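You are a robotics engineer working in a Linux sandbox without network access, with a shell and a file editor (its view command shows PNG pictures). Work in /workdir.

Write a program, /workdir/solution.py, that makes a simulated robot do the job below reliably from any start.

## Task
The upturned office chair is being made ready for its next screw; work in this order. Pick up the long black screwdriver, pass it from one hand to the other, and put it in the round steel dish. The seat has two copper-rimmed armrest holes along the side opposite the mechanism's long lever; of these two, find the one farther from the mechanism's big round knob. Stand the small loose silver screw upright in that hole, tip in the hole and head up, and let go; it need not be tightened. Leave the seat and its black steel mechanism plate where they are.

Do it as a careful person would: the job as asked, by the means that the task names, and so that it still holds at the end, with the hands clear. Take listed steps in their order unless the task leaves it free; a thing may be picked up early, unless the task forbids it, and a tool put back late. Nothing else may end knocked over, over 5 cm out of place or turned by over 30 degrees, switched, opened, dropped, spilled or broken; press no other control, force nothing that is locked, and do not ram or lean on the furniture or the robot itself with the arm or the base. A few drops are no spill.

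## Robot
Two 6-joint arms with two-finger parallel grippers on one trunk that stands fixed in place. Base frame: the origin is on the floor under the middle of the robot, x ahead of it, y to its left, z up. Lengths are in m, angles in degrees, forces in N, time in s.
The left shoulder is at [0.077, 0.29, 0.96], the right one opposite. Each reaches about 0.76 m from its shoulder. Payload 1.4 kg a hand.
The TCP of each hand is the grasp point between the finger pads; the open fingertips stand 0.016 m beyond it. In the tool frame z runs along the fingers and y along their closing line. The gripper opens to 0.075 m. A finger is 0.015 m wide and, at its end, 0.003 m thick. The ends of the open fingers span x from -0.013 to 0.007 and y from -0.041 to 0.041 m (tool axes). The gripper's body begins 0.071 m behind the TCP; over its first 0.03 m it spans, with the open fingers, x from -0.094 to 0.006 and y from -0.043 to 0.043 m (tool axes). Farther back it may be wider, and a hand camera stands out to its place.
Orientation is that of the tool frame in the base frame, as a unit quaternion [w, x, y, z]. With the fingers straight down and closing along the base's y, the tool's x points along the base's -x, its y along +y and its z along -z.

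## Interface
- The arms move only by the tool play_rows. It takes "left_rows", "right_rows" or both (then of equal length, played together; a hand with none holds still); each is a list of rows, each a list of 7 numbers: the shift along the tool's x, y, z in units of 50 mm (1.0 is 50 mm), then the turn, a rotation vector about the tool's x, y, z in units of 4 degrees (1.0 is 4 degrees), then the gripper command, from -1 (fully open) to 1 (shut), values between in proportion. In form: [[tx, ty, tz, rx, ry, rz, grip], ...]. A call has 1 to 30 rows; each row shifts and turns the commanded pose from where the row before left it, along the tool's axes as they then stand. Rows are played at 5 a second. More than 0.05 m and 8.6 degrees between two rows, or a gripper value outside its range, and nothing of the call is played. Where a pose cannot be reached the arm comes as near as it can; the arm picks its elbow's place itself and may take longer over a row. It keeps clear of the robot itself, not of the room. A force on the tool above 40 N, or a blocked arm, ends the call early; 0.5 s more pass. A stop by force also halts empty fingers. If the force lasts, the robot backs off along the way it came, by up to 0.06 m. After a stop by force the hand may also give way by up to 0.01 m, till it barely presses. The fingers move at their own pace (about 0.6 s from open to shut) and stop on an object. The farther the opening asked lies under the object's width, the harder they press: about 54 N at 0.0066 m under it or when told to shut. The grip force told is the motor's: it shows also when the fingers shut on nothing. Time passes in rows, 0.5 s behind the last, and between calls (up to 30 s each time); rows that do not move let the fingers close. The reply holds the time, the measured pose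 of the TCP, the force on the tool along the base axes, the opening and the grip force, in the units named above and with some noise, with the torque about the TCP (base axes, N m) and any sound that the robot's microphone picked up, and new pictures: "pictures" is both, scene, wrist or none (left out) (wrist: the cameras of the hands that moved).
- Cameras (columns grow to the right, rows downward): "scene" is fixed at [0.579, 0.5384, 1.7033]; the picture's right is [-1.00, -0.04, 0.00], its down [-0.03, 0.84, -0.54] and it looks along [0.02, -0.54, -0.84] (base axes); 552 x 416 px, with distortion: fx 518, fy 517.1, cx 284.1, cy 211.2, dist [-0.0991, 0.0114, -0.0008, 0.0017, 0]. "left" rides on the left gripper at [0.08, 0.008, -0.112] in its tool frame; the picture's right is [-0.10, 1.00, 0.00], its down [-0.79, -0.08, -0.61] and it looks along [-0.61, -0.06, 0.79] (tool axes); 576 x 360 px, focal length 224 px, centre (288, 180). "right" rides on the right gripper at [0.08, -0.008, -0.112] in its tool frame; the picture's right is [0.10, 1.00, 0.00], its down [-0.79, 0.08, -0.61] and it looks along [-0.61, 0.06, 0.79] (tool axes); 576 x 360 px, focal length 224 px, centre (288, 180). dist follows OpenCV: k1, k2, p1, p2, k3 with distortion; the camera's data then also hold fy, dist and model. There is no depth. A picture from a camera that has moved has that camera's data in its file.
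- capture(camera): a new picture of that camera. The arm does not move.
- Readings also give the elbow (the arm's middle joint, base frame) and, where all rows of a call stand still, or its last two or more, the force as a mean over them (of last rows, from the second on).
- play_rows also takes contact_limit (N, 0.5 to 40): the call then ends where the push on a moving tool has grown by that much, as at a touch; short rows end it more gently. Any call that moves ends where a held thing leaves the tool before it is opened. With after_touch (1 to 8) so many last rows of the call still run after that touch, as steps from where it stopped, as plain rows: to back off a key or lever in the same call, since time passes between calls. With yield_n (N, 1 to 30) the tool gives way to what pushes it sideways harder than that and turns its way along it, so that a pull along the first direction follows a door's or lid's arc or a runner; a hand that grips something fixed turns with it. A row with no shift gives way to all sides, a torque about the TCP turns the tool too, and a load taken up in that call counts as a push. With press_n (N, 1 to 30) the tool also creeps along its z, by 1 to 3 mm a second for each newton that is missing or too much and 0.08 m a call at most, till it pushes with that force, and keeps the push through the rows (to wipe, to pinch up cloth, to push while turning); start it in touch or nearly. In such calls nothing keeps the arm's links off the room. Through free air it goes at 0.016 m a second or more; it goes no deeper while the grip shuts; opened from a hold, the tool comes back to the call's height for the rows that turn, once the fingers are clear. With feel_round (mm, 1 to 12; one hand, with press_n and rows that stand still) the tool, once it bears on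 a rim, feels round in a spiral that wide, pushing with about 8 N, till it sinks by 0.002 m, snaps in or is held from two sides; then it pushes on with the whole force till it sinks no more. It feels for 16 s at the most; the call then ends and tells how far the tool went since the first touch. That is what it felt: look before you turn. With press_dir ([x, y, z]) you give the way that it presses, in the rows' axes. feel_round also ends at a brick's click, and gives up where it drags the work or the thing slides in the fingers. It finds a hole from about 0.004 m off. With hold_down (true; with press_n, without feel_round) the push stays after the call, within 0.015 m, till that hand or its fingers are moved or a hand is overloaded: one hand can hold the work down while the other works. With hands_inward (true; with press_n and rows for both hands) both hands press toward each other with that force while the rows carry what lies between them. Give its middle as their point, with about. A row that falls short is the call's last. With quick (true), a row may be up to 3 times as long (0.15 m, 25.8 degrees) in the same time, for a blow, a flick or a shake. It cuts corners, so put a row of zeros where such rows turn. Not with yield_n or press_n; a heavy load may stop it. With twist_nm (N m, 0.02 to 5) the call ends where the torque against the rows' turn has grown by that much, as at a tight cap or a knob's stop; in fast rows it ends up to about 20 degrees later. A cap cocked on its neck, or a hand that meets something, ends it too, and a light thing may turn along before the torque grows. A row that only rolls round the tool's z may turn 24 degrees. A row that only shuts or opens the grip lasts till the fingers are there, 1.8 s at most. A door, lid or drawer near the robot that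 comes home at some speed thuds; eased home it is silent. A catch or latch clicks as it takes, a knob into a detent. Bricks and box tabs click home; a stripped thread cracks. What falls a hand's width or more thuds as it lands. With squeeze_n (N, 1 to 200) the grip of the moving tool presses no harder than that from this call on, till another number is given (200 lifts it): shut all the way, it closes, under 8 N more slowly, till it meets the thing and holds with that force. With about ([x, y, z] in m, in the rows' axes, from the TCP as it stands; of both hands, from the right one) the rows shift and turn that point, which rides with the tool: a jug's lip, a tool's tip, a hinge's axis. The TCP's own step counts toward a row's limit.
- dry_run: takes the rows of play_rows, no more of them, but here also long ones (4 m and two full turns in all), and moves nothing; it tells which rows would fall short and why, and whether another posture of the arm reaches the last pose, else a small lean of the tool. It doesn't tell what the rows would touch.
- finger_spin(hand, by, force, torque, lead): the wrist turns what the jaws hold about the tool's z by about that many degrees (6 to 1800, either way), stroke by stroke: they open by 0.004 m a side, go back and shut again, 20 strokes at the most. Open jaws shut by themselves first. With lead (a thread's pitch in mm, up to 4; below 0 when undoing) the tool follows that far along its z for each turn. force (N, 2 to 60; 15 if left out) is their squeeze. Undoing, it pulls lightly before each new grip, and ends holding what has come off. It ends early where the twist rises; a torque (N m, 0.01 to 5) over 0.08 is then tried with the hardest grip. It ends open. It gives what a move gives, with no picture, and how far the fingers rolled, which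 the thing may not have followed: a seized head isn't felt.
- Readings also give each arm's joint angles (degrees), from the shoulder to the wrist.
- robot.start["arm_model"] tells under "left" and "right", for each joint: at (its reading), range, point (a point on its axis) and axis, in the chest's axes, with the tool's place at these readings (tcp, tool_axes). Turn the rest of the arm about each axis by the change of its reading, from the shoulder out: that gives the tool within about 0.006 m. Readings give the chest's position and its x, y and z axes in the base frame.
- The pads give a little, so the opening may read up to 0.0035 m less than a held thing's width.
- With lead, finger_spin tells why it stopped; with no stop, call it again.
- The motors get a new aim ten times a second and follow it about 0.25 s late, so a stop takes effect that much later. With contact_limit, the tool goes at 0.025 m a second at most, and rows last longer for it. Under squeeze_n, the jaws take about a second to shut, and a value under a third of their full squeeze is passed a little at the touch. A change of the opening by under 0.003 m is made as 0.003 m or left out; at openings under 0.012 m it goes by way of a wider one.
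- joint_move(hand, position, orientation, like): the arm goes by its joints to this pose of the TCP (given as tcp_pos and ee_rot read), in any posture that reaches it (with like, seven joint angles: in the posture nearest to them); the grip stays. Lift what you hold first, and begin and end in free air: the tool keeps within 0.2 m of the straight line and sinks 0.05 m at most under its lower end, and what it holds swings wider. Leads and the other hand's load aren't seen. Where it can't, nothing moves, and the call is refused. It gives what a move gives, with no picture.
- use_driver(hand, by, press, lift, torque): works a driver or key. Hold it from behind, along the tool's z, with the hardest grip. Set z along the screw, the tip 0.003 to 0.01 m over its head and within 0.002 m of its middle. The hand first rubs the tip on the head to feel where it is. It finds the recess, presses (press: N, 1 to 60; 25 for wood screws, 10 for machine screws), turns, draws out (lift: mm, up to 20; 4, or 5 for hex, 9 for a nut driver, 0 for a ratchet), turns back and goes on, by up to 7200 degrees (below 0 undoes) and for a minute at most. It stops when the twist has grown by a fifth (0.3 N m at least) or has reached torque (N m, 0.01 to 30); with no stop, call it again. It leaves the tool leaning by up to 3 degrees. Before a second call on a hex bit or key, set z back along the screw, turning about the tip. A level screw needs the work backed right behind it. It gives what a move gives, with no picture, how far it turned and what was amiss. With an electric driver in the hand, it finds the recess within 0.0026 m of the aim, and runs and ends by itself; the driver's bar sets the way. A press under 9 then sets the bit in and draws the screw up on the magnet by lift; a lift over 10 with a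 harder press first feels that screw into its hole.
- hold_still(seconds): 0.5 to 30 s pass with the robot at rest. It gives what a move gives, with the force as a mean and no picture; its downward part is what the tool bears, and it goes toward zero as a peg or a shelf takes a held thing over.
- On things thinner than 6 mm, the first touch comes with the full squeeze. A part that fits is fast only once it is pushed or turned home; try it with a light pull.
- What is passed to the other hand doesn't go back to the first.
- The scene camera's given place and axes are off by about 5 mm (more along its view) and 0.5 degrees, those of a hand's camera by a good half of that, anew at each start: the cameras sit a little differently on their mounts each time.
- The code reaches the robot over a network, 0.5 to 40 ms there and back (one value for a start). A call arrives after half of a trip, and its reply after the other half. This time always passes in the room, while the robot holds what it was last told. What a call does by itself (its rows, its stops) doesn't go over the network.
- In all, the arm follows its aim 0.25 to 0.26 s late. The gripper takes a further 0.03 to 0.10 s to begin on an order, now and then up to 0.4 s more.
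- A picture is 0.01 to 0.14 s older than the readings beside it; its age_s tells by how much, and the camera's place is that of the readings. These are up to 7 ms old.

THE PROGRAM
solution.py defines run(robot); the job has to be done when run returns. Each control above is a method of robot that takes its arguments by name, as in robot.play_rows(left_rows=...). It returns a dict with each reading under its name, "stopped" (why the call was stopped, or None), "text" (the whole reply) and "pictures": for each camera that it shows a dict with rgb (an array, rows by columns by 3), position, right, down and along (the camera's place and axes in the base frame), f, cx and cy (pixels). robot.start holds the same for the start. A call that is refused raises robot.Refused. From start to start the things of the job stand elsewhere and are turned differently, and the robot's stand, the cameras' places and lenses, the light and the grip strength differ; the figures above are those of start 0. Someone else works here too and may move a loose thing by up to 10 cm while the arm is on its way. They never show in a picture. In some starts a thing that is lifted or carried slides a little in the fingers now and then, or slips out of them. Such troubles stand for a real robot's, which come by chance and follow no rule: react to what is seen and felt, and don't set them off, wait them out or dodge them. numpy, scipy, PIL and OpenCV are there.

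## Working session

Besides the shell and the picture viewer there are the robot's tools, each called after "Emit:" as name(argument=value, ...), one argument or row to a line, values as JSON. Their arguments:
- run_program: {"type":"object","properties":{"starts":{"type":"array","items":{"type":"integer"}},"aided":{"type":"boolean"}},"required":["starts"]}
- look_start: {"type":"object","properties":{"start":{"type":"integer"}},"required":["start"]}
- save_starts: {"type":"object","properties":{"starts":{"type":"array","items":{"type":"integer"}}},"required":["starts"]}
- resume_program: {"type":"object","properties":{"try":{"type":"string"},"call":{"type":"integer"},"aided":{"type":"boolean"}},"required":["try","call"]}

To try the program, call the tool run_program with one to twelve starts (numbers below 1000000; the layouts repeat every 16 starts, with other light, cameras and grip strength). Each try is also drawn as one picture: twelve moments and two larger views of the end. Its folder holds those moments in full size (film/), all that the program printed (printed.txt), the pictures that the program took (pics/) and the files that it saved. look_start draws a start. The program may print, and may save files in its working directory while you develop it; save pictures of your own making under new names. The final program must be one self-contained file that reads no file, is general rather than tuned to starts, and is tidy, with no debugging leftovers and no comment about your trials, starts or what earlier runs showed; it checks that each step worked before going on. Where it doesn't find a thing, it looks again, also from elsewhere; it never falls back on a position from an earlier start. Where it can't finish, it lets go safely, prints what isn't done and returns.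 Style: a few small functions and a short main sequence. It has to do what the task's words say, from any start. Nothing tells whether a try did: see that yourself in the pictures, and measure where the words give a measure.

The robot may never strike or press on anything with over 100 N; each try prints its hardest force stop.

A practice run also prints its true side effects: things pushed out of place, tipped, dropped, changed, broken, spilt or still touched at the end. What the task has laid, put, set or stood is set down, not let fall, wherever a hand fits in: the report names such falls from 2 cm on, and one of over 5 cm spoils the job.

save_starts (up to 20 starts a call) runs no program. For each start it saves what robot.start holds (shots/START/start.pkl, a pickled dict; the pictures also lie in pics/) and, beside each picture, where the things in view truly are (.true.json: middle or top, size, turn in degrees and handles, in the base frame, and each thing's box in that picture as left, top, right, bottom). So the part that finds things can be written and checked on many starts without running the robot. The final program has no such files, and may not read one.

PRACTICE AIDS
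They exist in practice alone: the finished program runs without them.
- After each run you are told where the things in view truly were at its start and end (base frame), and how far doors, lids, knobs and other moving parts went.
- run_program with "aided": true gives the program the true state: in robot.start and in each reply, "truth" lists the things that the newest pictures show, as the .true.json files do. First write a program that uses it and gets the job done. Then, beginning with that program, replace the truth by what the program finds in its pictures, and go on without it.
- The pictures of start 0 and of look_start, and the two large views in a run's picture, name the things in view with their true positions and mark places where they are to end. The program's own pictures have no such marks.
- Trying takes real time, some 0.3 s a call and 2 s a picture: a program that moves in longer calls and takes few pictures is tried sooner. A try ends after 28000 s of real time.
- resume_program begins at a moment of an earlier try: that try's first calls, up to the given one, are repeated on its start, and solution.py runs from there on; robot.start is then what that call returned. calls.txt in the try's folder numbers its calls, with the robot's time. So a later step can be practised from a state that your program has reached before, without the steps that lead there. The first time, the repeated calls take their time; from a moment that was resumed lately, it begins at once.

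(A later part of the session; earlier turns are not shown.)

View /workdir/viz/m0.png

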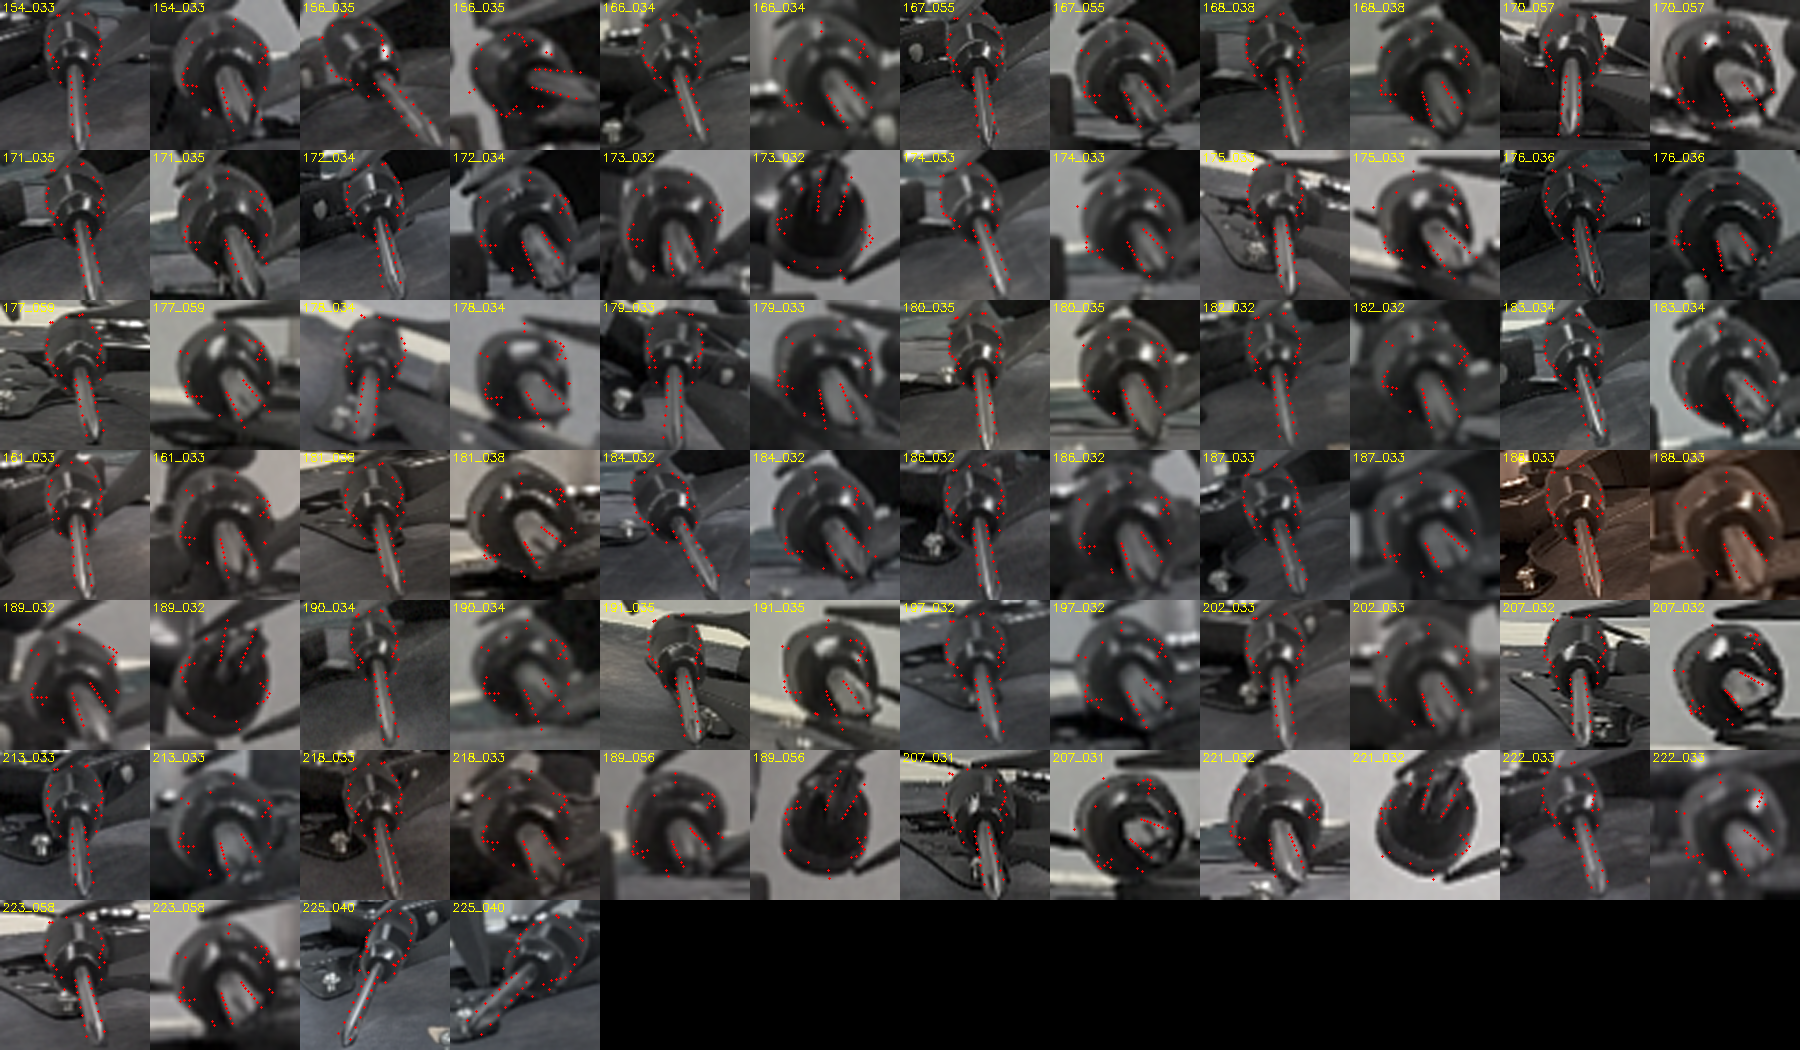

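```bash
cd /workdir && wc -l src/*.py && cat src/e_arm.py
```

```text
   95 src/a_base.py
   77 src/b_parts.py
  189 src/c_view.py
  162 src/d_find.py
  346 src/e_arm.py
  124 src/f_look.py
  165 src/g_driver.py
  180 src/h_screw.py
   99 src/i_main.py
 1437 total

# ---------------------------------------------------------------- the room

def box_distance(gaps):
    """Signed distance from a box, given the gaps along its axes."""
    return norm(np.maximum(gaps, 0), axis=-1) + np.minimum(gaps.max(-1), 0)


class Room:
    """What the arms have to keep clear of: the seat, its star of legs, and boxes in the chair's frame."""

    def __init__(self, robot):
        self.robot, picture = robot, robot.start["pictures"]["scene"]
        for _ in range(3):
            self.chair, self.twist = find_chair(picture)
            if self.chair:
                break
            picture = robot.capture(camera="scene")["pictures"]["scene"]
        else:
            raise Failed("the chair is not to be seen")
        self.boxes = {"bench": ([-0.23, -2, -1], [2, 2, -0.07]),
                      "mechanism": ([-0.088, -0.11, 0], [0.08, 0.13, 0.03]),
                      "column": ([-0.04, -0.1, 0], [0.02, 0.05, 0.33])}
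        self.add("robot", grid([-0.1, 0.16], [-0.38, 0.38], [0, 0.96]))
        self.dish = self.empty_dish = None

    def look(self):
        """A new picture from the scene camera."""
        view = View(self.robot.capture(camera="scene")["pictures"]["scene"], origin(self.chair.pose))
        view.correct(self.twist)
        return view

    def beyond_seat(self, places):
        """How far places are outside the seat's rounded outline, seen from above."""
        return box_distance(np.abs(carry(inv(self.chair.pose), places)[..., :2]) - [0.15, 0.178]) - 0.08

    def on_seat(self, places):
        """Which places are over the seat's near half and not over the mechanism."""
        local = carry(inv(self.chair.pose), places)[..., :2]
        free = (np.abs(local - [-0.004, 0.01]) > [0.07, 0.115]).any(-1)
        return free & (local[..., 0] < 0.07) & (self.beyond_seat(places) < 0)

    def add(self, name, points, margin=0.0):
        local = carry(inv(self.chair.pose), points)
        self.boxes[name] = local.min(0) - margin, local.max(0) + margin

    def distance(self, points, without=()):
        local = carry(inv(self.chair.pose), points)
        radius = norm(local[..., :2] - [-0.01, 0.019], axis=-1)
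        gaps = [np.stack([radius - 0.378, 0.305 + 0.2 * radius - local[..., 2]], -1),
                np.stack([self.beyond_seat(points), local[..., 2] - MM], -1)]
        gaps += [np.maximum(low - local, local - high)
                 for name, (low, high) in self.boxes.items() if name not in without]
        return np.min([box_distance(gap) for gap in gaps], 0)


# ---------------------------------------------------------------- the arms

JOINTS = [0, 1, 3, 4, 5, 6]  # the third of the seven readings belongs to no joint
SHOULDER = np.eye(6)[1]
OPEN = 0.075
HAND_BALLS = MM * np.array([  # x, y, z, radius in the tool's axes
    [-44, 0, -166, 42], [-44, 0, -130, 48], [-66, 18, -88, 32], [-66, -18, -88, 32], [-20, 18, -80, 30],
    [-20, -18, -80, 30], [40, 0, -112, 12], [80, 0, -112, 17]])
FINGER_BALL = MM * np.array([-10, 4, -35, 20])
FOREARM = np.array([[0, 0], *np.linspace([0.06, 0.23], [1, 0], 6)])  # balls along and above its joints' line
FOREARM_RADII = MM * np.array([40, 50, 52, 46, 40, 40, 40])
PLAY = 0.14 * DEG  # half the first joint's backlash; gravity takes up that of the others
FRICTION = DEG * np.array([0.32, 1.0, 0.4, 0.35, 0.25, 0.15])  # how far each joint trails its aim
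# Spread of the calibration: six joint offsets, a shift of the stand, a twist of the tool.
CALIBRATION_SPREAD = np.r_[DEG * np.array([0.8, 0.8, 1, 2, 2, 3.5]), MM * np.array([10, 10, 3]),
                           [0.5 * DEG] * 3, [1.5 * MM] * 3]


def damped(slope, error, damping):
    """The damped least-squares step that takes an error away."""
    wide = np.swapaxes(slope, -1, -2)
    return np.linalg.solve(wide @ slope + damping * np.eye(6), wide @ error[..., None])[..., 0]


class Linkage:
    """The arm's kinematics as its motors read them."""

    def __init__(self, model, chest):
        self.rest = np.radians(model["at"])[JOINTS]
        self.low, self.high = np.radians(model["range"])[JOINTS].T
        self.low[2] = 18 * DEG  # the elbow stays on this side of straight
        self.points = np.array(model["point"])[JOINTS] + chest
        self.axes = unit(np.array(model["axis"])[JOINTS])
        self.tool = frame(rot(rotvec(np.array(model["tool_axes"]).T)), np.add(model["tcp"], chest))

    def forward(self, q):
        """The tool's pose, the joints' points and the Jacobian (turn, shift)."""
        links = shift(self.points) @ turn(self.axes * (q - self.rest)[..., None]) @ shift(-self.points)
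        pose, points, axes = np.eye(4), [], []
        for i in range(6):
            pose = pose @ links[..., i, :, :]
            points.append(carry(pose, self.points[i]))
            axes.append(pose[..., :3, :3] @ self.axes[i])
        pose, points, axes = pose @ self.tool, np.stack(points, -2), np.stack(axes, -2)
        screws = np.concatenate([axes, np.cross(axes, origin(pose)[..., None, :] - points)], -1)
        return pose, points, np.swapaxes(screws, -1, -2)

    def inverse(self, goal, q=None, straightest=None):
        """Joint angles for the poses, and whether they get there."""
        if q is None:
            q = DEG * np.array([0, 45, 70, 20, 90, 0]) + along(
                np.eye(6)[0], heading_of(origin(goal) - self.points[0]))
        weights = np.array([0.2, 0.2, 0.2, 1, 1, 1])
        low = np.where(np.arange(6) == 2, straightest or self.low, self.low)
        for _ in range(25):
            pose, _, jacobian = self.forward(q)
            error = weights * np.concatenate([rotvec(goal @ inv(pose)), origin(goal) - origin(pose)], -1)
            if np.abs(error).max() < 1e-6:
                break
            slope = weights[:, None] * jacobian
            step = damped(slope, error, 2e-5)
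            pinned = (q <= low) & (step < 0) | (q >= self.high) & (step > 0)
            step = damped(slope * ~pinned[..., None, :], error, 2e-5)
            q = np.clip(q + step / np.maximum(1, np.abs(step).max(-1, keepdims=True) / 0.4), low, self.high)
        return q, norm(error, axis=-1) < 0.5 * MM


class Arm:
    """Moves one hand in the room's true coordinates, and keeps its calibration."""

    def __init__(self, robot, side, room):
        self.robot, self.side, self.room, self.other = robot, side, room, None
        self.outward = 1 if side == "left" else -1
        self.linkage = Linkage(robot.start["arm_model"][side], robot.start["chest position"])
        self.state = np.zeros(15)
        self.doubt()
        self.swivel = np.radians(robot.start[side + "_joint angles"][0])
        self.read(robot.start)
        self.command, self.aim_q, self.seen_q, self.trail = self.reading, self.q, self.q, np.zeros(6)
        self.mount = inv(self.reading) @ camera_pose(robot.start["pictures"][side])
        self.opening, self.part, self.held = OPEN, None, None

    def read(self, reply):
        w, x, y, z = reply[self.side + "_ee_rot"]
        self.reading = frame(Rotation.from_quat([x, y, z, w]).as_matrix(), reply[self.side + "_tcp_pos"])
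        self.motors = np.radians(reply[self.side + "_joint angles"])[JOINTS]
        self.q = self.linkage.inverse(self.reading, self.motors, 2 * DEG)[0]
        self.swivel = self.motors[0] = self.q[0] = np.clip(self.swivel, self.q[0] - PLAY, self.q[0] + PLAY)
        self.width = reply[self.side + "_grip_width"]
        return reply

    def doubt(self):
        """Treat the calibration as unknown."""
        self.covariance, self.calibrated = np.diag(CALIBRATION_SPREAD ** 2), False

    def slack(self):
        return frame(rot(self.state[9:12]), self.state[12:])

    def pose(self, q=None):
        """Where the tool truly is, now or at these readings."""
        pose = self.linkage.forward((self.q if q is None else q) + self.state[:6])[0]
        return shift(self.state[6:9]) @ pose @ self.slack()

    def solve(self, goal, near=None):
        """The readings at which the tool truly has these poses, and whether it gets there."""
        goal = shift(-self.state[6:9]) @ goal @ inv(self.slack())
        q, reached = self.linkage.inverse(goal, None if near is None else near + self.state[:6])
        return q - self.state[:6], reached

    def picture(self):
        return self.play([self.aim_q], pictures="wrist")["pictures"][self.side]

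    def look(self):
        """A picture from the hand, matched with the chair; this improves the calibration."""
        picture = self.picture()
        kept = np.r_[np.ones(9), np.full(6, 0.98 * np.exp(-norm(self.q - self.seen_q) / 0.8))]
        self.state, self.seen_q = kept * self.state, self.q
        self.covariance = np.outer(kept, kept) * self.covariance + np.diag((1 - kept ** 2) * CALIBRATION_SPREAD ** 2)
        pose = self.pose()
        slope = np.hstack([self.linkage.forward(self.q + self.state[:6])[2], np.eye(6)[:, 3:],
                           np.kron(np.eye(2), pose[:3, :3])])
        view = View(picture, origin(pose), pose @ self.mount)
        view.hide(self.fingers())
        before = slope @ self.covariance @ slope.T
        after, view.merit = (register if self.calibrated else register_afresh)(view, self.room.chair, before)
        self.calibrated |= view.merit > 0
        view.marks_seen = round(view.merit)  # DEV
        gain = self.covariance @ slope.T @ inv(before)
        self.state = self.state + gain @ view.twist
        self.covariance = self.covariance - gain @ (before - after) @ gain.T
        view.after = after  # DEV
        getattr(self.robot, 'views', []).append(view); view.side = self.side; view.hand = self.pose()  # DEV
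        return view

    def overview(self):
        """A picture from the scene camera, without what this arm covers."""
        view = self.room.look()
        centres, radii = self.balls(self.q)
        view.hide(centres[:, None] + along(ring(1) @ view.axes.T, radii))
        return view

    def fingers(self):
        """Rough outlines of the two fingers, in the room."""
        outline = MM * np.array([[-8, 0, 17], [7, 0, 17], [11, 0, -20], [11, 0, -70], [-45, 0, -70], [-30, 0, -20]])
        thickness = 0.004 + 0.25 * (0.017 - outline[:, 2])
        return [carry(self.pose(), np.r_[outline + side * Y * (self.width / 2 - MM),
                                         outline + side * along(Y, self.width / 2 + thickness)])
                for side in (-1, 1)]

    def balls(self, q):
        """The hand, its load, the forearm and the wrist's motor as balls: centres and radii."""
        finger = FINGER_BALL + [0, self.width / 2, 0, 0]
        hand = np.r_[HAND_BALLS, [finger, finger * [1, -1, 1, 1]]]
        if self.part:
            hand = np.r_[hand, np.c_[carry(self.held, along(X, self.part.balls[:, 0])), self.part.balls[:, 1]]]
        _, joints, jacobian = self.linkage.forward(q + self.state[:6])
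        elbow, wrist, yaw = np.moveaxis(joints + self.state[6:9], -2, 0)[2:5, ..., None, :]
        forearm = elbow + FOREARM @ np.concatenate(
            [wrist - elbow, np.cross(wrist - elbow, jacobian[..., None, :3, 2])], -2)
        centres = carry(self.pose(q), hand[:, :3])
        motor = 1.75 * yaw - 0.75 * centres[..., :1, :]
        return np.concatenate([centres, forearm, motor], -2), np.r_[hand[:, 3], FOREARM_RADII, 0.04]

    def clearance(self, q, without=(), other_q=None):
        """Least distance of all but the fingertips from the room and from the other arm."""
        centres, radii = self.balls(q)
        others, other_radii = self.other.balls(self.other.q if other_q is None else other_q)
        apart = norm(centres[..., None, :] - others[..., None, :, :], axis=-1) - other_radii
        return (np.minimum(self.room.distance(centres, without), apart.min(-1)) - radii).min(-1)

    def row(self, q):
        """The row to these joint angles, rounded as the robot rounds it, so that no error adds up."""
        step = inv(self.command) @ self.linkage.forward(q)[0]
        millimetres, degrees = np.round(origin(step) / MM, 1), np.round(rotvec(step) / DEG, 2)
        self.command = self.command @ frame(rot(degrees * DEG), millimetres * MM)
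        self.swivel = np.clip(self.swivel, q[0] - 2 * FRICTION[0], q[0] + 2 * FRICTION[0])
        return np.r_[millimetres / 50, degrees / 4, 1 - 2 * self.opening / OPEN].tolist()

    def play(self, path, **options):
        """Command these joint angles, one set a row."""
        offset = self.aim_q - self.motors - self.trail
        for first in range(0, len(path), 30):
            rows = [self.row(q) for q in path[first:first + 30]]
            reply = self.read(self.robot.play_rows(**{self.side + "_rows": rows}, **options))
            if reply["stopped"] or "out of reach" in reply["text"]:
                note("SHORT", reply["stopped"], [v for k, v in reply.items() if "reach" in k])  # DEV
                self.command, self.aim_q, self.trail = self.reading, self.q, np.zeros(6)
                break
        else:
            self.aim_q, self.trail = path[-1], np.clip(path[-1] - self.motors - offset, -FRICTION, FRICTION)
        if self.part and self.width < 0.002:
            name, self.part = self.part.name, None
            raise Failed(f"the {name} slipped out of the {self.side} hand")
        return reply

    def sweep(self, corners, pace=1.0, **options):
        """Go through joint-space corners, starting and ending gently."""
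        fine = np.concatenate([np.linspace(a, b, 40) for a, b in zip([self.aim_q, *corners], corners)])
        poses = self.linkage.forward(fine)[0]
        steps = inv(poses[:-1]) @ poses[1:]
        effort = np.maximum(norm(origin(steps), axis=-1) / 0.025, norm(rotvec(steps), axis=-1) / (5.2 * DEG))
        done = np.r_[0, np.cumsum(effort + 1e-9)]
        ease = 0.5 - 0.5 * np.cos(np.linspace(0, np.pi, int(done[-1] / pace) + 3)[1:])
        path = np.stack([np.interp(ease * done[-1], done, joint) for joint in fine.T], -1)
        return self.play([*path, path[-1]], **options)

    def detour(self, end, random):
        """Joint angles to go by, so that the way to the end is short and clear. A load is kept low."""
        spread = np.linspace(0, 0.45, 400)[:, None] * random.normal(size=(400, 6))
        vias = self.q + random.uniform(0.1, 0.9, (400, 1)) * (end - self.q) + spread
        vias = np.clip(vias, self.linkage.low + 0.05, self.linkage.high - 0.05)
        paths = np.concatenate([np.linspace(self.q, vias, 14), np.linspace(vias, end, 14)])
        tips = carry(self.pose(paths), [[0, side * self.width / 2, 0.012] for side in (-1, 1)])
        room = np.minimum(self.clearance(paths), self.room.distance(tips).min(-1) - 0.015)
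        steps = norm(np.diff(paths, axis=0), axis=-1)
        high = np.maximum(tips[1:, :, 0, 2] - tips[[0, -1], 0, 0, 2].max(), 0) * bool(self.part)
        cost = (steps * (1 + (np.maximum(0.03 - room[1:], 0) / 0.008) ** 2 + (high / 0.02) ** 2)).sum(0)
        if room[2:-2, cost.argmin()].min() < 0.004: note(self.side, "TIGHT", room[:, cost.argmin()] / MM)  # DEV
        return vias[cost.argmin()]

    def travel(self, goal):
        """Go to a pose through free air. Each joint's aim leads it by its friction."""
        end, reached = self.solve(goal)
        random = np.random.default_rng(0)
        for _ in range(3 * reached):
            legs = np.array([self.q, self.detour(end, random), end])[[[0, 1], [1, 2]]]
            self.sweep(list((legs + FRICTION * np.tanh(np.diff(legs, axis=1) / (0.5 * DEG))).reshape(4, 6)))
            if norm(origin(self.pose() - goal)) < 0.035:
                return
            self.relax()
        raise Failed(f"the {self.side} hand cannot reach where it has to go")

    def advance(self, step, **options):
        """Turn the joints by so much, allowing for their friction; idle joints are relaxed."""
        aim = self.aim_q + step + FRICTION * np.tanh(step / (0.06 * DEG)) - self.trail
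        return self.sweep([np.clip(aim, self.linkage.low, self.linkage.high)], **options)

    def move(self, goal, **options):
        """Go straight to a pose nearby."""
        return self.advance(self.solve(goal, self.q)[0] - self.q, **options)

    def slopes(self, point):
        """How the tool turns and a point of it shifts with each joint."""
        pose, _, jacobian = self.linkage.forward(self.q + self.state[:6])
        return jacobian[:3], jacobian[3:] + np.cross(jacobian[:3].T, pose[:3, :3] @ point).T

    def fine_step(self, point, offset):
        """The joint step that shifts a point of the tool a little without the shoulder, which sticks most."""
        turns, shifts = self.slopes(point)
        return damped(np.r_[0.01 * turns, shifts] * (1 - SHOULDER), np.r_[0, 0, 0, offset], 2e-5)

    def settle(self, goal, within, tries=8, point=np.zeros(3), rested=False):
        """Creep up on a pose till a point of the tool is within so many millimetres of its place.
        Rested, it has to stay there with the joints relaxed."""
        for _ in range(tries):
            miss = carry(goal, point) - carry(self.pose(), point)
            step = self.fine_step(point, miss)
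            if norm(miss) > 0.012 or norm(rotvec(goal @ inv(self.pose(self.q + step)))) > 3 * DEG:
                self.move(goal)
            elif (np.abs(miss) > MM * np.array(within)).any():
                self.advance(0.8 * step)
            elif rested and (np.abs(self.trail) > FRICTION / 2).any():
                self.advance(np.zeros(6))
            else:
                return

    def nod(self, rise, point=np.zeros(3), pace=1.0):
        """Raise or lower a point of the tool by the shoulder alone, so that it takes a known way."""
        self.advance(SHOULDER * rise / (self.slopes(point)[1][2] @ SHOULDER), pace=pace)

    def relax(self):
        """Stop pushing on whatever the hand touches."""
        self.sweep([self.q])
        self.trail = np.zeros(6)

    def grip(self, opening, **options):
        self.opening = opening
        return self.play([self.aim_q] * 4, **options)

    def ease(self, poses, without=(), other_q=None):
        """How comfortable these poses are: 0 with room to spare, below -1 out of the question."""
        q, reached = self.solve(poses)
        slack = np.minimum(q - self.linkage.low, self.linkage.high - q)
        cramped = np.maximum(1 - slack / (DEG * np.array([8, 8, 42, 10, 20, 10])), 0).max(-1)
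        near = np.maximum(1 - self.clearance(q, without, other_q) / 0.03, 0)
        return np.where(reached, -(cramped / 0.52) ** 2 - (near / 0.87) ** 4, -100)

    def bearing(self, place):
        return heading_of(place - self.linkage.points[0])
```

```bash
cd /workdir && cat src/g_driver.py
```

```text
# ---------------------------------------------------------------- the screwdriver

HANDLE_GRIP, SHAFT_GRIP = 0.05, 0.159  # where the two hands hold it, from the butt
BENCH_LOOKOUTS = [[-0.1, 0.36, -0.07], [0, 0.32, -0.07], [-0.14, 0.46, -0.07]]  # in the chair's frame


def grip_on_driver(station, lean, depth):
    """A tool pose in the screwdriver's frame: from above, the camera toward the tip, the fingers
    leaning toward the butt and reaching so far past the axis."""
    return turn(X * np.pi) @ hand_pose(X * station, np.pi, lean) @ shift(along(UP, depth - 0.016) + X * 0.002)


def dish_in(views, room):
    """The dish on the bench, on the left hand's side of the seat, and the sum of its fits."""
    places = carry(room.chair.pose, grid(span(0.25, 0.005), np.arange(0, 0.6, 0.005), [BENCH_Z - SEAT_Z]))
    return find_standing(dish_fit, views, places[room.beyond_seat(places) > 0.03])


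def locate_dish(arm):
    """The dish, in the scene picture or else with the hand's help. It is noted, to be kept clear of."""
    for place in None, *carry(arm.room.chair.pose, BENCH_LOOKOUTS):
        close = [] if place is None else [watch(arm, place)]
        dish, fit = dish_in(close + [arm.overview()], arm.room)
        note("dish %.2f" % fit, len(close), check("screw dish", origin(dish) + UP * 0.022))  # DEV
        if fit > (0.8 if close else 0.58):
            arm.room.add("dish", origin(dish) + np.r_[ring(0.07), ring(0.07, DISH_HEIGHT)])
            arm.room.dish = dish
            return dish
    raise Failed("the dish was not found")


def driver_in(views, room):
    """The screwdriver on the seat. Like the other finders, it returns a pose and a merit, which is
    above 0 where the thing is taken to be there. The screw is noted on the way, to be kept clear of."""
    driver, fit = find_lying(driver_fit, views, room.on_seat, SEAT_Z + 0.006, -5.3 * DEG, [0.145, 0.1, 0.05])
    screw_standing(views, room)
    return driver, fit - 1.85


def plan_pick(arm, driver, floor):
    """The most upright grip round the handle that the arm reaches, its fingertips on the floor."""
    spin, lean = grid(span(45 * DEG, 2.5 * DEG), span(40 * DEG, 5 * DEG)).T
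    poses = off_floor(driver @ turn(along(X, spin)) @ grip_on_driver(HANDLE_GRIP, lean, 0.013), DRIVER.width, floor)
    merit = np.min([arm.ease(p) for p in (poses, backed(poses, 0.06), shift(UP * 0.04) @ poses)], 0)
    merit -= (spin / (33 * DEG)) ** 2 + (lean / (60 * DEG)) ** 2
    note("pick spin %.0f lean %.0f merit %.2f" % (spin[merit.argmax()] / DEG, lean[merit.argmax()] / DEG, merit.max()))  # DEV
    return inv(driver) @ poses[merit.argmax()]


def pick_driver(arm, driver):
    """Take the screwdriver by its handle and lift it."""
    floor = carry(driver, X * HANDLE_GRIP)[2] - HANDLE_RADIUS
    grip, arm.opening = plan_pick(arm, driver, floor), DRIVER.opening
    arm.travel(backed(driver @ grip, 0.06))
    for distance in 0.025, 0.0:
        driver, fit = refit(driver_fit, [arm.look()], driver, shift(carry(driver, X * 0.09)), [4, 4, 0, 0, 0, 2])
        note("refit %.2f" % fit, check("black screwdriver", carry(driver, X * 0.093)))  # DEV
        if fit < 0.45:
            raise Failed("the screwdriver is no longer where it was")
        goal = backed(driver @ grip, distance)
        arm.settle(shift(UP * sunk(goal, arm.opening, floor + 0.002)) @ goal, (2, 2, 3), 6)
    close_on(arm, DRIVER, driver, goal, floor)
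    note("in hand", origin(inv(arm.held)) / MM)  # DEV


def gauge_driver(arm):
    """See how the screwdriver sits in the fingers now. Returns the views."""
    views = [arm.look(), arm.room.look()]
    driver, fit = refit(driver_fit, views, arm.pose() @ arm.held, arm.pose() @ shift(UP * 0.005), [4, 0, 4, 0, 5, 0])
    take_hold(arm, DRIVER, driver)
    note("gauged %.2f" % fit, views[0].marks_seen, origin(inv(arm.held)) / MM, check("black screwdriver", carry(driver, X * 0.093)))  # DEV
    return views


def resting_in_dish(dish, heading):
    """The screwdriver's pose with its handle on the dish's floor and its shaft over the rim."""
    return axis_frame(origin(dish) + UP * 0.029 - 0.054 * level(heading), direction(heading, np.array(7.7 * DEG)))


def dish_shades(arm):
    """How bright it is all over the inside of the dish, with the hand out of the way."""
    rest(arm)
    view = arm.room.look()
    return view.sample(view.gray, origin(arm.room.dish) + DISH_INSIDE)


def stowed(arm):
    """Whether the black screwdriver is in the dish: it darkens a good part of it."""
    darkened = np.mean(arm.room.empty_dish - dish_shades(arm) > 0.3)
    note("laid %.2f" % darkened)  # DEV
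    return darkened > 0.2


def plan_laying(arm, dish, grips):
    """The screwdriver's heading in the dish and the merit of each of these grips for laying it there."""
    turns = span(50 * DEG, 5 * DEG)
    headings = arm.bearing(origin(dish)) + np.pi + turns
    poses = resting_in_dish(dish, headings)[:, None] @ grips
    merit = np.minimum(arm.ease(poses, ["dish"]), arm.ease(shift(UP * 0.1) @ poses)) - turns[:, None] ** 2 / 3
    return headings[merit.max(1).argmax()], merit.max(0)


def plan_handover(giver, taker, grip):
    """The giver's pose, low over the seat, and the taker's grip on the screwdriver there."""
    def poses(g):
        driver = axis_frame(g[..., :3], direction(g[..., 3], g[..., 4])) @ shift(-0.06 * X)
        return driver @ turn(along(X, g[..., 5])) @ inv(giver.held), driver @ turn(along(X, g[..., 6])) @ grip

    def merit(g):
        giving, taking = poses(g)
        ease = giver.ease(giving, other_q=taker.q) + taker.ease(taking, other_q=giver.solve(giving)[0])
        local = carry(inv(giver.room.chair.pose), g[:, :3])
        outside = np.maximum(np.abs(local[:, :2]) - [0.16, 0.17], 0).max(1)
        return (ease - (outside / 0.06) ** 2 - ((local[:, 2] - 0.06) / 0.03) ** 2
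                - (g[:, 4] / (25 * DEG)) ** 2 - (g[:, 6] / (60 * DEG)) ** 2)

    spread = np.r_[0.07, 0.1, 0.02, DEG * np.array([30, 10, 35, 15])]
    middle = np.r_[carry(giver.room.chair.pose, [-0.18, 0.15, 0.07]), DEG * np.array([130, 0, -40, 0])]
    best = search(merit, middle + spread * np.random.default_rng(0).normal(size=(1200, 7)), spread / 3, 40)[0]
    note("handover", carry(inv(giver.room.chair.pose), best[:3]).round(3).tolist(), (best[3:] / DEG).round(), merit(best[None]))  # DEV
    giving, taking = poses(best)
    return giving, inv(giving @ giver.held) @ taking


def hand_over(giver, taker):
    """Pass the screwdriver on, to a grip on its shaft from which it can be laid in the dish."""
    leans = np.arange(45, 72, 2) * DEG
    grips = grip_on_driver(SHAFT_GRIP, leans, 0.017)
    merit = plan_laying(taker, locate_dish(taker), grips)[1] - ((leans - 52 * DEG) / (30 * DEG)) ** 2
    giving, grip = plan_handover(giver, taker, grips[merit.argmax()])
    giver.travel(giving)
    giver.settle(giving, (5, 5, 5), 3)
    views = gauge_driver(giver)
    driver, taker.opening = giver.pose() @ giver.held, 0.04
    taker.travel(shift(UP * 0.035) @ backed(driver @ grip, 0.04))
    for distance in 0.025, 0.0:
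        driver, fit = refit(driver_fit, views + [taker.look()], driver, driver @ shift(X * 0.1), [2, 2, 2, 0, 1.5, 1.5])
        note("for taker %.2f" % fit, "elbow %.0f" % (taker.q[2] / DEG), check("black screwdriver", carry(driver, X * 0.093)))  # DEV
        taker.settle(backed(driver @ grip, distance), (3, 3, 2.5))
    taker.grip(0, squeeze_n=200)
    taker.grip(0)
    note("taker width", taker.width, origin(inv(driver @ grip) @ taker.pose()) / MM)  # DEV
    if not 0.004 < taker.width < 0.009:
        raise Failed(f"the {taker.side} hand missed the screwdriver's shaft")
    take_hold(taker, DRIVER, driver)
    let_go(giver, 0.03)


def lay_in_dish(arm):
    """Bring the screwdriver over the dish, see that this is still there, and lower it in."""
    dish = locate_dish(arm)
    heading = plan_laying(arm, dish, inv(arm.held)[None])[0]
    arm.travel(shift(UP * 0.1) @ resting_in_dish(dish, heading) @ inv(arm.held))
    arm.move(shift(UP * 0.045) @ resting_in_dish(dish, heading) @ inv(arm.held))
    views = [arm.look(), arm.overview()]
    dish, fit = find_standing(dish_fit, views, origin(dish) + grid(span(0.006, 0.002), span(0.006, 0.002), [0]))
    note("below %.2f" % fit, views[0].marks_seen, check("screw dish", origin(dish) + UP * 0.022), check("black screwdriver", carry(arm.pose() @ arm.held, X * 0.093)))  # DEV
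    if dish_in(views, arm.room)[1] > fit + 0.15:
        arm.move(shift(UP * 0.055) @ arm.pose())
        raise Failed("the dish is no longer where it was")
    driver = resting_in_dish(dish, heading)
    arm.settle(shift(UP * 0.015) @ driver @ inv(arm.held), (2, 2, 3), 4)
    arm.settle(shift(UP * 0.001) @ driver @ inv(arm.held), (4, 4, 2.5), 3)
    let_go(arm)
```

```bash
cd /workdir && cat src/a_base.py src/b_parts.py src/c_view.py
```

```text
"""Upturned office chair: screwdriver into the dish by way of both hands, screw into its armrest hole.

The arms' readings are some degrees off, so every hand picture is matched against the marks on
the seat (copper rims, staples, plate screws) and the arm's calibration is updated from it.
Lengths are in metres and angles in radians; drawings of parts are given in millimetres.
"""
from collections import namedtuple
from functools import cached_property

import cv2
import numpy as np
from numpy.linalg import inv, norm
from scipy import ndimage
from scipy.spatial.transform import Rotation

MM, DEG = 0.001, np.pi / 180
X, Y, UP = np.eye(3)


class Failed(Exception):
    """A step could not be done."""


# ---------------------------------------------------------------- geometry

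def rot(vector):
    """Rotation matrices of rotation vectors."""
    matrices = Rotation.from_rotvec(np.reshape(vector, (-1, 3))).as_matrix()
    return matrices.reshape(np.shape(vector) + (3,))


def rotvec(matrix):
    vectors = Rotation.from_matrix(np.reshape(matrix[..., :3, :3], (-1, 3, 3))).as_rotvec()
    return vectors.reshape(matrix.shape[:-2] + (3,))


def frame(axes, origin):
    """4 x 4 poses. Like most helpers here, it takes stacks as well."""
    pose = np.zeros(np.broadcast_shapes(np.shape(axes)[:-2], np.shape(origin)[:-1]) + (4, 4))
    pose[..., :3, :3], pose[..., :3, 3], pose[..., 3, 3] = axes, origin, 1
    return pose


def shift(vector):
    return frame(np.eye(3), vector)


def turn(vector):
    return frame(rot(vector), np.zeros(3))


def origin(pose):
    return pose[..., :3, 3]


def carry(pose, points):
    """Points given in a pose's axes, in the outer axes."""
    points = np.asarray(points)
    moved = points @ np.swapaxes(pose[..., :3, :3], -1, -2)
    return moved + (origin(pose) if points.ndim == 1 else origin(pose)[..., None, :])


def unit(v):
    return v / norm(v, axis=-1, keepdims=True)


def along(axis, amounts):
    return np.multiply.outer(amounts, axis)


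def level(angle):
    """Level unit vectors at these headings."""
    return along(X, np.cos(angle)) + along(Y, np.sin(angle))


def heading_of(v):
    return np.arctan2(v[..., 1], v[..., 0])


def hand_pose(place, heading, tilt):
    """Fingers leaning from straight down toward the heading, closing line level, camera below."""
    return shift(place) @ turn(along(UP, heading)) @ turn(along(Y, np.pi - tilt))


def ring(radius, z=0.0, n=16):
    return radius * level(np.arange(n) * 2 * np.pi / n) + UP * z


def grid(*axes):
    return np.stack(np.meshgrid(*axes, indexing="ij"), -1).reshape(-1, len(axes))


def span(half, step):
    return np.arange(-round(half / step), round(half / step) + 1) * step


# ---------------------------------------------------------------- the parts

SEAT_Z = 0.82  # height of the seat's upturned underside on the bench

# The chair's own frame: origin in the middle of the seat's underside, x toward the lever.
HOLES = MM * np.array([[-193.3, 98, 0], [-193.9, -29.4, -0.6], [186.5, 96, 0], [187, -32.4, -1]])
RIMS = [  # outline of the copper round each hole
    [[13.6, 2.5], [8.4, 5.7], [-3, 9.3], [-7.4, 3.8], [-8.5, 0], [-8.1, -4.5], [-5.1, -6.8],
     [1.1, -8.3], [7.4, -4.7], [12.4, -0.5]],
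    [[10.6, 0.6], [6.8, 5], [2.8, 8.4], [-0.4, 9.7], [-7.2, 5.2], [-8.4, -5.6], [-2.2, -7.9],
     [7.5, -5.7], [10.3, -1.6]],
    ring(11, n=8)[:, :2], ring(8, n=8)[:, :2]]
PLATE_SCREWS = MM * np.array([[-82, 115.8, 11.3], [-82.3, -94.2, 11.3], [68, 115.8, 5.5], [67.7, -94.5, 6]])
STAPLES = MM * np.array([  # both ends
    [-204.4, 95.4, -206, 85], [-220.9, 54.2, -212.5, 47.8], [-219.4, -39.5, -212.6, -47.1],
    [-218.5, -117.2, -212.5, -126], [-222.5, 146.2, -213.7, 140.6], [-206.6, 205.2, -210.6, 195.6],
    [-136.1, 238.8, -146.9, 237.2], [-102.5, 249.2, -107.3, 240], [-28, 251.1, -37.8, 246.3],
    [6.9, 251, -4.1, 249.8], [45.4, 246.4, 35.4, 246]])
LEVER = MM * np.array([250, -10, 32])
KNOB = MM * np.array([-10, -68, 95])


def chair_marks():
    """Outlines of the small bright things that are fixed to the seat."""
    marks = [hole + MM * np.c_[rim, np.zeros(len(rim))] for hole, rim in zip(HOLES, RIMS)]
    marks += [head + MM * np.r_[ring(6.3, -2), ring(4, 2.5)] for head in PLATE_SCREWS]
    for x0, y0, x1, y1 in STAPLES:
        ends = np.array([[x0, y0, 0], [x1, y1, 0]])
        marks.append(np.concatenate([ends + p for p in MM * np.r_[ring(0.6, 0, 4), [UP * 0.6]]]))
    return marks


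class Chair:
    def __init__(self, x, y, yaw):
        self.pose = frame(rot(UP * yaw), [x, y, SEAT_Z])
        self.marks = [carry(self.pose, mark) for mark in chair_marks()]

    def target_hole(self):
        """Of the holes opposite the lever, the one farther from the knob."""
        opposite = [hole for hole in HOLES if hole @ LEVER < 0]
        return carry(self.pose, max(opposite, key=lambda hole: norm(hole - KNOB)))


def outline(*groups):
    """Sample points on the outline of a turned part. Each group is a list of circles (place along
    the axis, radius) and the outward directions wanted there (degrees from the axis)."""
    return np.array([[s * MM, r * MM, way * DEG] for circles, ways in groups for s, r in circles for way in ways])


BENCH_Z = 0.75
SIDES = (-90, 90)
HANDLE_RADIUS = 0.015
HANDLE = outline(([(8, 14), (25, 15), (45, 15), (62, 14.3), (70, 12.8), (77, 11.2), (85, 9.7), (97, 11)], SIDES),
                 ([(1, 9)], (180,)), ([(3, 12)], (-135, 135)), ([(102, 9.5)], (-55, 55)),
                 ([(55, 15)], (-40, 40)), ([(20, 15)], (-140, 140)))
SHAFT = outline(([(s, 2.6) for s in range(112, 180, 9)], SIDES))
SHAFT_ENDS = outline(([(105, 0.01)], (180,)), ([(183, 0.01)], (0,)))
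SCREW_LENGTH, FLANGE_AT, FLANGE_WIDTH = 0.021, 0.0166, 0.0132
SHANK = outline(([(1.5, 3), (4, 3), (7, 3)], SIDES), ([(0.3, 2.7)], (180, -145, 145)))
HEAD = outline(([(16.6, 6.6)], SIDES), ([(19.8, 4.2)], (-45, 45, 0)), ([(16, 6.6)], (-130, 130)))
SCREW = np.r_[SHANK, HEAD]
DISH_RADIUS, DISH_HEIGHT = 0.075, 0.043
DISH_RIM = outline(([(43, 74.5)], range(0, 360, 10)))
DISH_FLOOR = outline(([(2, 25), (2, 45)], range(0, 360, 20)))
DISH_INSIDE = np.concatenate([ring(0.06 * share ** 0.5, 0.036, 30) for share in np.linspace(0.02, 1, 20)])

# A thing to be carried: balls that cover it (place along its axis, radius), the width of its grip,
# and the opening to reach round it with.
Part = namedtuple("Part", "name balls width opening")
DRIVER = Part("screwdriver", MM * np.array([[15, 15], [45, 15], [75, 13], [100, 10], [130, 4], [158, 4], [183, 4]]),
              0.032, 0.048)
LOOSE_SCREW = Part("screw", np.zeros((0, 2)), 0.0115, 0.032)

FINGER = MM * np.array([[2, 0, 15], [-3, 0, 15], [-12, 0, 8], [-22, 0, -20], [10, 0, -20], [6, 0, 8],
                        [3, 1.3, 16.5], [3, 3, 15], [8, 6.5, -20]])  # its end, the pad at y = 0


# ---------------------------------------------------------------- pictures

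def camera_pose(picture):
    axes = np.array([picture[key] for key in ("right", "down", "along")]).T
    return frame(rot(rotvec(axes)), picture["position"])


class View:
    """A picture with its camera. The pose can be corrected by a twist about a pivot."""

    def __init__(self, picture, pivot, camera=None):
        self.rgb = picture["rgb"].astype(np.float32)
        self.gray = np.log(cv2.GaussianBlur(self.rgb.mean(2), (0, 0), 0.6) + 20)
        self.focal = np.array([picture["f"], picture.get("fy", picture["f"])])
        self.centre = np.array([picture["cx"], picture["cy"]]) - 0.5
        self.dist = picture.get("dist")
        self.camera, self.pivot = camera_pose(picture) if camera is None else camera, pivot
        self.hidden, self.merit = np.zeros(self.gray.shape, np.uint8), 0
        self.correct(np.zeros(6))

    @cached_property
    def oddness(self):
        """How much each pixel differs from its surroundings: in brightness, either way, or by being redder."""
        smooth = cv2.GaussianBlur(self.rgb, (0, 0), 0.6)
        ratio = np.log((smooth + 20) / (cv2.medianBlur(np.uint8(smooth.round()), 35) + 20.0))
        return 0.4 * np.tanh((np.abs(ratio.mean(2)) + 3 * np.maximum(ratio[..., 0] - ratio[..., 2], 0)) / 0.25)

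    def correct(self, twist):
        pose = frame(rot(twist[:3]), self.pivot + twist[3:]) @ shift(-self.pivot) @ self.camera
        self.twist, self.axes, self.pos = twist, pose[:3, :3], origin(pose)

    def project(self, points):
        local = (points - self.pos) @ self.axes
        xy = local[..., :2] / np.maximum(local[..., 2:], 1e-3)
        if self.dist is not None:
            k1, k2, p1, p2, k3 = self.dist
            x, y = xy[..., 0], xy[..., 1]
            r2 = np.minimum(x * x + y * y, 1.5)
            k = 1 + r2 * (k1 + r2 * (k2 + r2 * k3))
            xy = np.stack([x * k + 2 * p1 * x * y + p2 * (r2 + 2 * x * x),
                           y * k + 2 * p2 * x * y + p1 * (r2 + 2 * y * y)], -1)
        return xy * self.focal + self.centre

    def at_height(self, pixels, z):
        """Where the rays through these pixels come down to a height (far off, if they rise)."""
        rays = np.c_[(pixels - self.centre) / self.focal, np.ones(len(pixels))]
        for _ in range(0 if self.dist is None else 6):
            rays[:, :2] += (pixels - self.project(self.pos + rays @ self.axes.T)) / self.focal
        rays = rays @ self.axes.T
        return self.pos + rays * (z - self.pos[2]) / np.minimum(rays[:, 2:], -1e-3)

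    def sample(self, image, points, outside=np.nan):
        """The image's values at these points of the room."""
        uv = self.project(points)
        where = [uv[..., 1], uv[..., 0]]
        values = ndimage.map_coordinates(image, where, order=1, cval=outside)
        return np.where(ndimage.map_coordinates(self.hidden, where, order=0), outside, values)

    def hide(self, parts):
        """Mark what these convex parts cover as not to be used."""
        for part in parts:
            pixels = np.clip(self.project(part), -3000, 3000)
            cv2.fillConvexPoly(self.hidden, cv2.convexHull(np.int32(pixels.round())), 1)

    def sees(self, points):
        return np.isfinite(self.sample(self.gray, points))

    def pixel_jacobian(self, points):
        """How the points' pixels change with the twist."""
        twist, before, columns = self.twist, self.project(points), []
        for step in np.eye(6) * 1e-5:
            self.correct(twist + step)
            columns.append((self.project(points) - before) / 1e-5)
        self.correct(twist)
        return np.stack(columns, -1)


def silhouette(outlines, corner, size, blur=0.8):
    """Soft mask of the convex hulls of some pixel outlines, in a window."""
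    fine = np.zeros((size[1] * 4, size[0] * 4), np.uint8)
    for outline in outlines:
        hull = cv2.convexHull(np.int32(((outline - corner + 0.5) * 8 - 0.5).round()))
        finer = np.zeros((size[1] * 8, size[0] * 8), np.uint8)
        cv2.fillConvexPoly(finer, hull, 255)
        fine = np.maximum(fine, cv2.resize(finer, fine.shape[::-1], interpolation=cv2.INTER_AREA))
    mask = cv2.resize(fine.astype(np.float32) / 255, tuple(size), interpolation=cv2.INTER_AREA)
    return cv2.GaussianBlur(mask, (0, 0), blur)


def match(view, parts, reach, least=0.55, tone=1, crop=None):
    """Where a bright (tone 1) or dark (-1) shape of convex parts, cropped to some points, shows
    within `reach` pixels of where it is expected: (correlation, shift in pixels), best first."""
    image = tone * view.gray
    outlines = [view.project(part) for part in parts]
    pixels = np.concatenate(outlines) if crop is None else view.project(crop)
    corner = np.floor(pixels.min(0)).astype(int) - 4
    size = np.ceil(pixels.max(0)).astype(int) + 5 - corner
    low = np.maximum(corner - int(reach) - 1, 0)
    high = np.minimum(corner + size + int(reach) + 1, image.shape[::-1])
    if size.max() > 150 or (high - low < size + 2).any():
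        return []
    shape = silhouette(outlines, corner, size)
    band = cv2.dilate(np.uint8(shape > 0.3 * shape.max()), np.ones((3, 3)), iterations=3)
    window = np.s_[low[1]:high[1], low[0]:high[0]]
    patch, weight = image[window] - image[window].mean(), band.astype(np.float32)
    shape = (shape - shape[band > 0].mean()) * weight
    total, squares, product, hidden = (
        cv2.matchTemplate(a, b, cv2.TM_CCORR) for a, b in
        [(patch, weight), (patch ** 2, weight), (patch, shape), (np.float32(view.hidden[window]), weight)])
    spread = np.maximum(squares - total ** 2 / band.sum(), 0) + band.sum() * 0.03 ** 2
    score = np.where(hidden > 0.1 * band.sum(), 0, product / np.sqrt(spread * (shape ** 2).sum()))
    peaks = (score == ndimage.maximum_filter(score, 5)) & (score > least)
    found = []
    for y, x in np.argwhere(peaks[1:-1, 1:-1]) + 1:
        fraction = [vertex(*score[y, x - 1:x + 2]), vertex(*score[y - 1:y + 2, x])]
        found.append((score[y, x], low + [x, y] + fraction - corner))
    return sorted(found, key=lambda peak: -peak[0])[:5]


def vertex(before, peak, after):
    """Offset of the top of the parabola through three samples."""
    return 0.5 * (before - after) / min(before - 2 * peak + after, -1e-9)


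def register(view, chair, covariance, spread=None, least=6):
    """Correct the view's pose, uncertain by this covariance, by the chair's marks. They are looked for
    within a spread of its present pose. Returns the new covariance and the merit of the match."""
    spread = covariance if spread is None else spread
    middles = np.array([mark.mean(0) for mark in chair.marks])
    expected, slopes = view.project(middles), view.pixel_jacobian(middles)
    candidates = []
    for i, mark in enumerate(chair.marks):
        sight = unit(middles[i] - view.pos)
        reach = min(3.5 * np.sqrt(np.trace(slopes[i] @ spread @ slopes[i].T)) + 3, 70)
        flat = np.ptp(mark[:, 2]) < MM
        if sight @ view.axes[:, 2] > 0.5 and sight[2] < -0.06 * flat:
            candidates += [(i, score, shift, 0.5 if flat else 0.9) for score, shift in match(view, [mark], reach)]
    trials = [agreeing(seed, candidates, slopes, spread) for seed in candidates]
    merit, chosen = max(trials, key=lambda trial: trial[0], default=(0, []))
    if len(chosen) < 2 or merit < least:
        view.correct(np.zeros(6))
        return covariance, 0
    index = [c[0] for c in chosen]
    seen = expected[index] + [c[2] for c in chosen]
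    weights = np.repeat([1 / c[3] for c in chosen], 2)
    for _ in range(4):
        error = (seen - view.project(middles[index])).ravel() * weights
        slope = view.pixel_jacobian(middles[index]).reshape(-1, 6) * weights[:, None]
        information = inv(covariance) + slope.T @ slope
        view.correct(view.twist + np.linalg.solve(information, slope.T @ error - inv(covariance) @ view.twist))
    view.chosen = (index, seen, merit)  # DEV
    return inv(information), merit


def register_afresh(view, chair, covariance):
    """The same for a view that may be far off, so that the marks look different: many poses are tried."""
    best = (20, np.zeros(6), covariance, 0)
    for start in np.random.default_rng(0).multivariate_normal(np.zeros(6), 1.5 * covariance, 120):
        view.correct(start)
        left, merit = register(view, chair, covariance, covariance / 3, 3)
        if merit:
            left, merit = register(view, chair, covariance, 4 * left)
            odds = merit - 0.5 * view.twist @ inv(covariance) @ view.twist
            best = max(best, (odds, view.twist, left, merit), key=lambda guess: guess[0])
    view.correct(best[1])
    return best[2:]


def agreeing(seed, candidates, slopes, covariance):
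    """Grow a set of mark sightings that one pose explains, from a seed: (log likelihood, set)."""
    twist, merit, chosen, rest = np.zeros(6), 0.0, [], [seed]
    while rest:
        slope = slopes[[c[0] for c in rest]]
        noise = np.array([(c[3] ** 2 + (0.04 * norm(c[2])) ** 2) for c in rest])
        spread = slope @ covariance @ slope.transpose(0, 2, 1) + noise[:, None, None] * np.eye(2)
        miss = np.array([c[2] for c in rest]) - slope @ twist
        distance = np.einsum("ni,nij,nj->n", miss, inv(spread), miss)
        gain = 12 * np.array([c[1] for c in rest]) - 3 - 0.5 * (distance + np.log(np.linalg.det(spread)))
        k = int(np.argmax(np.where(distance < 14, gain, -np.inf)))
        if distance[k] >= 14 or (chosen and gain[k] < -1):
            break
        kalman = covariance @ slope[k].T @ inv(spread[k])
        twist, covariance = twist + kalman @ miss[k], covariance - kalman @ slope[k] @ covariance
        merit += gain[k]
        chosen.append(rest[k])
        rest = [c for c in candidates if all(c[0] != other[0] for other in chosen)]
    return merit, chosen
```

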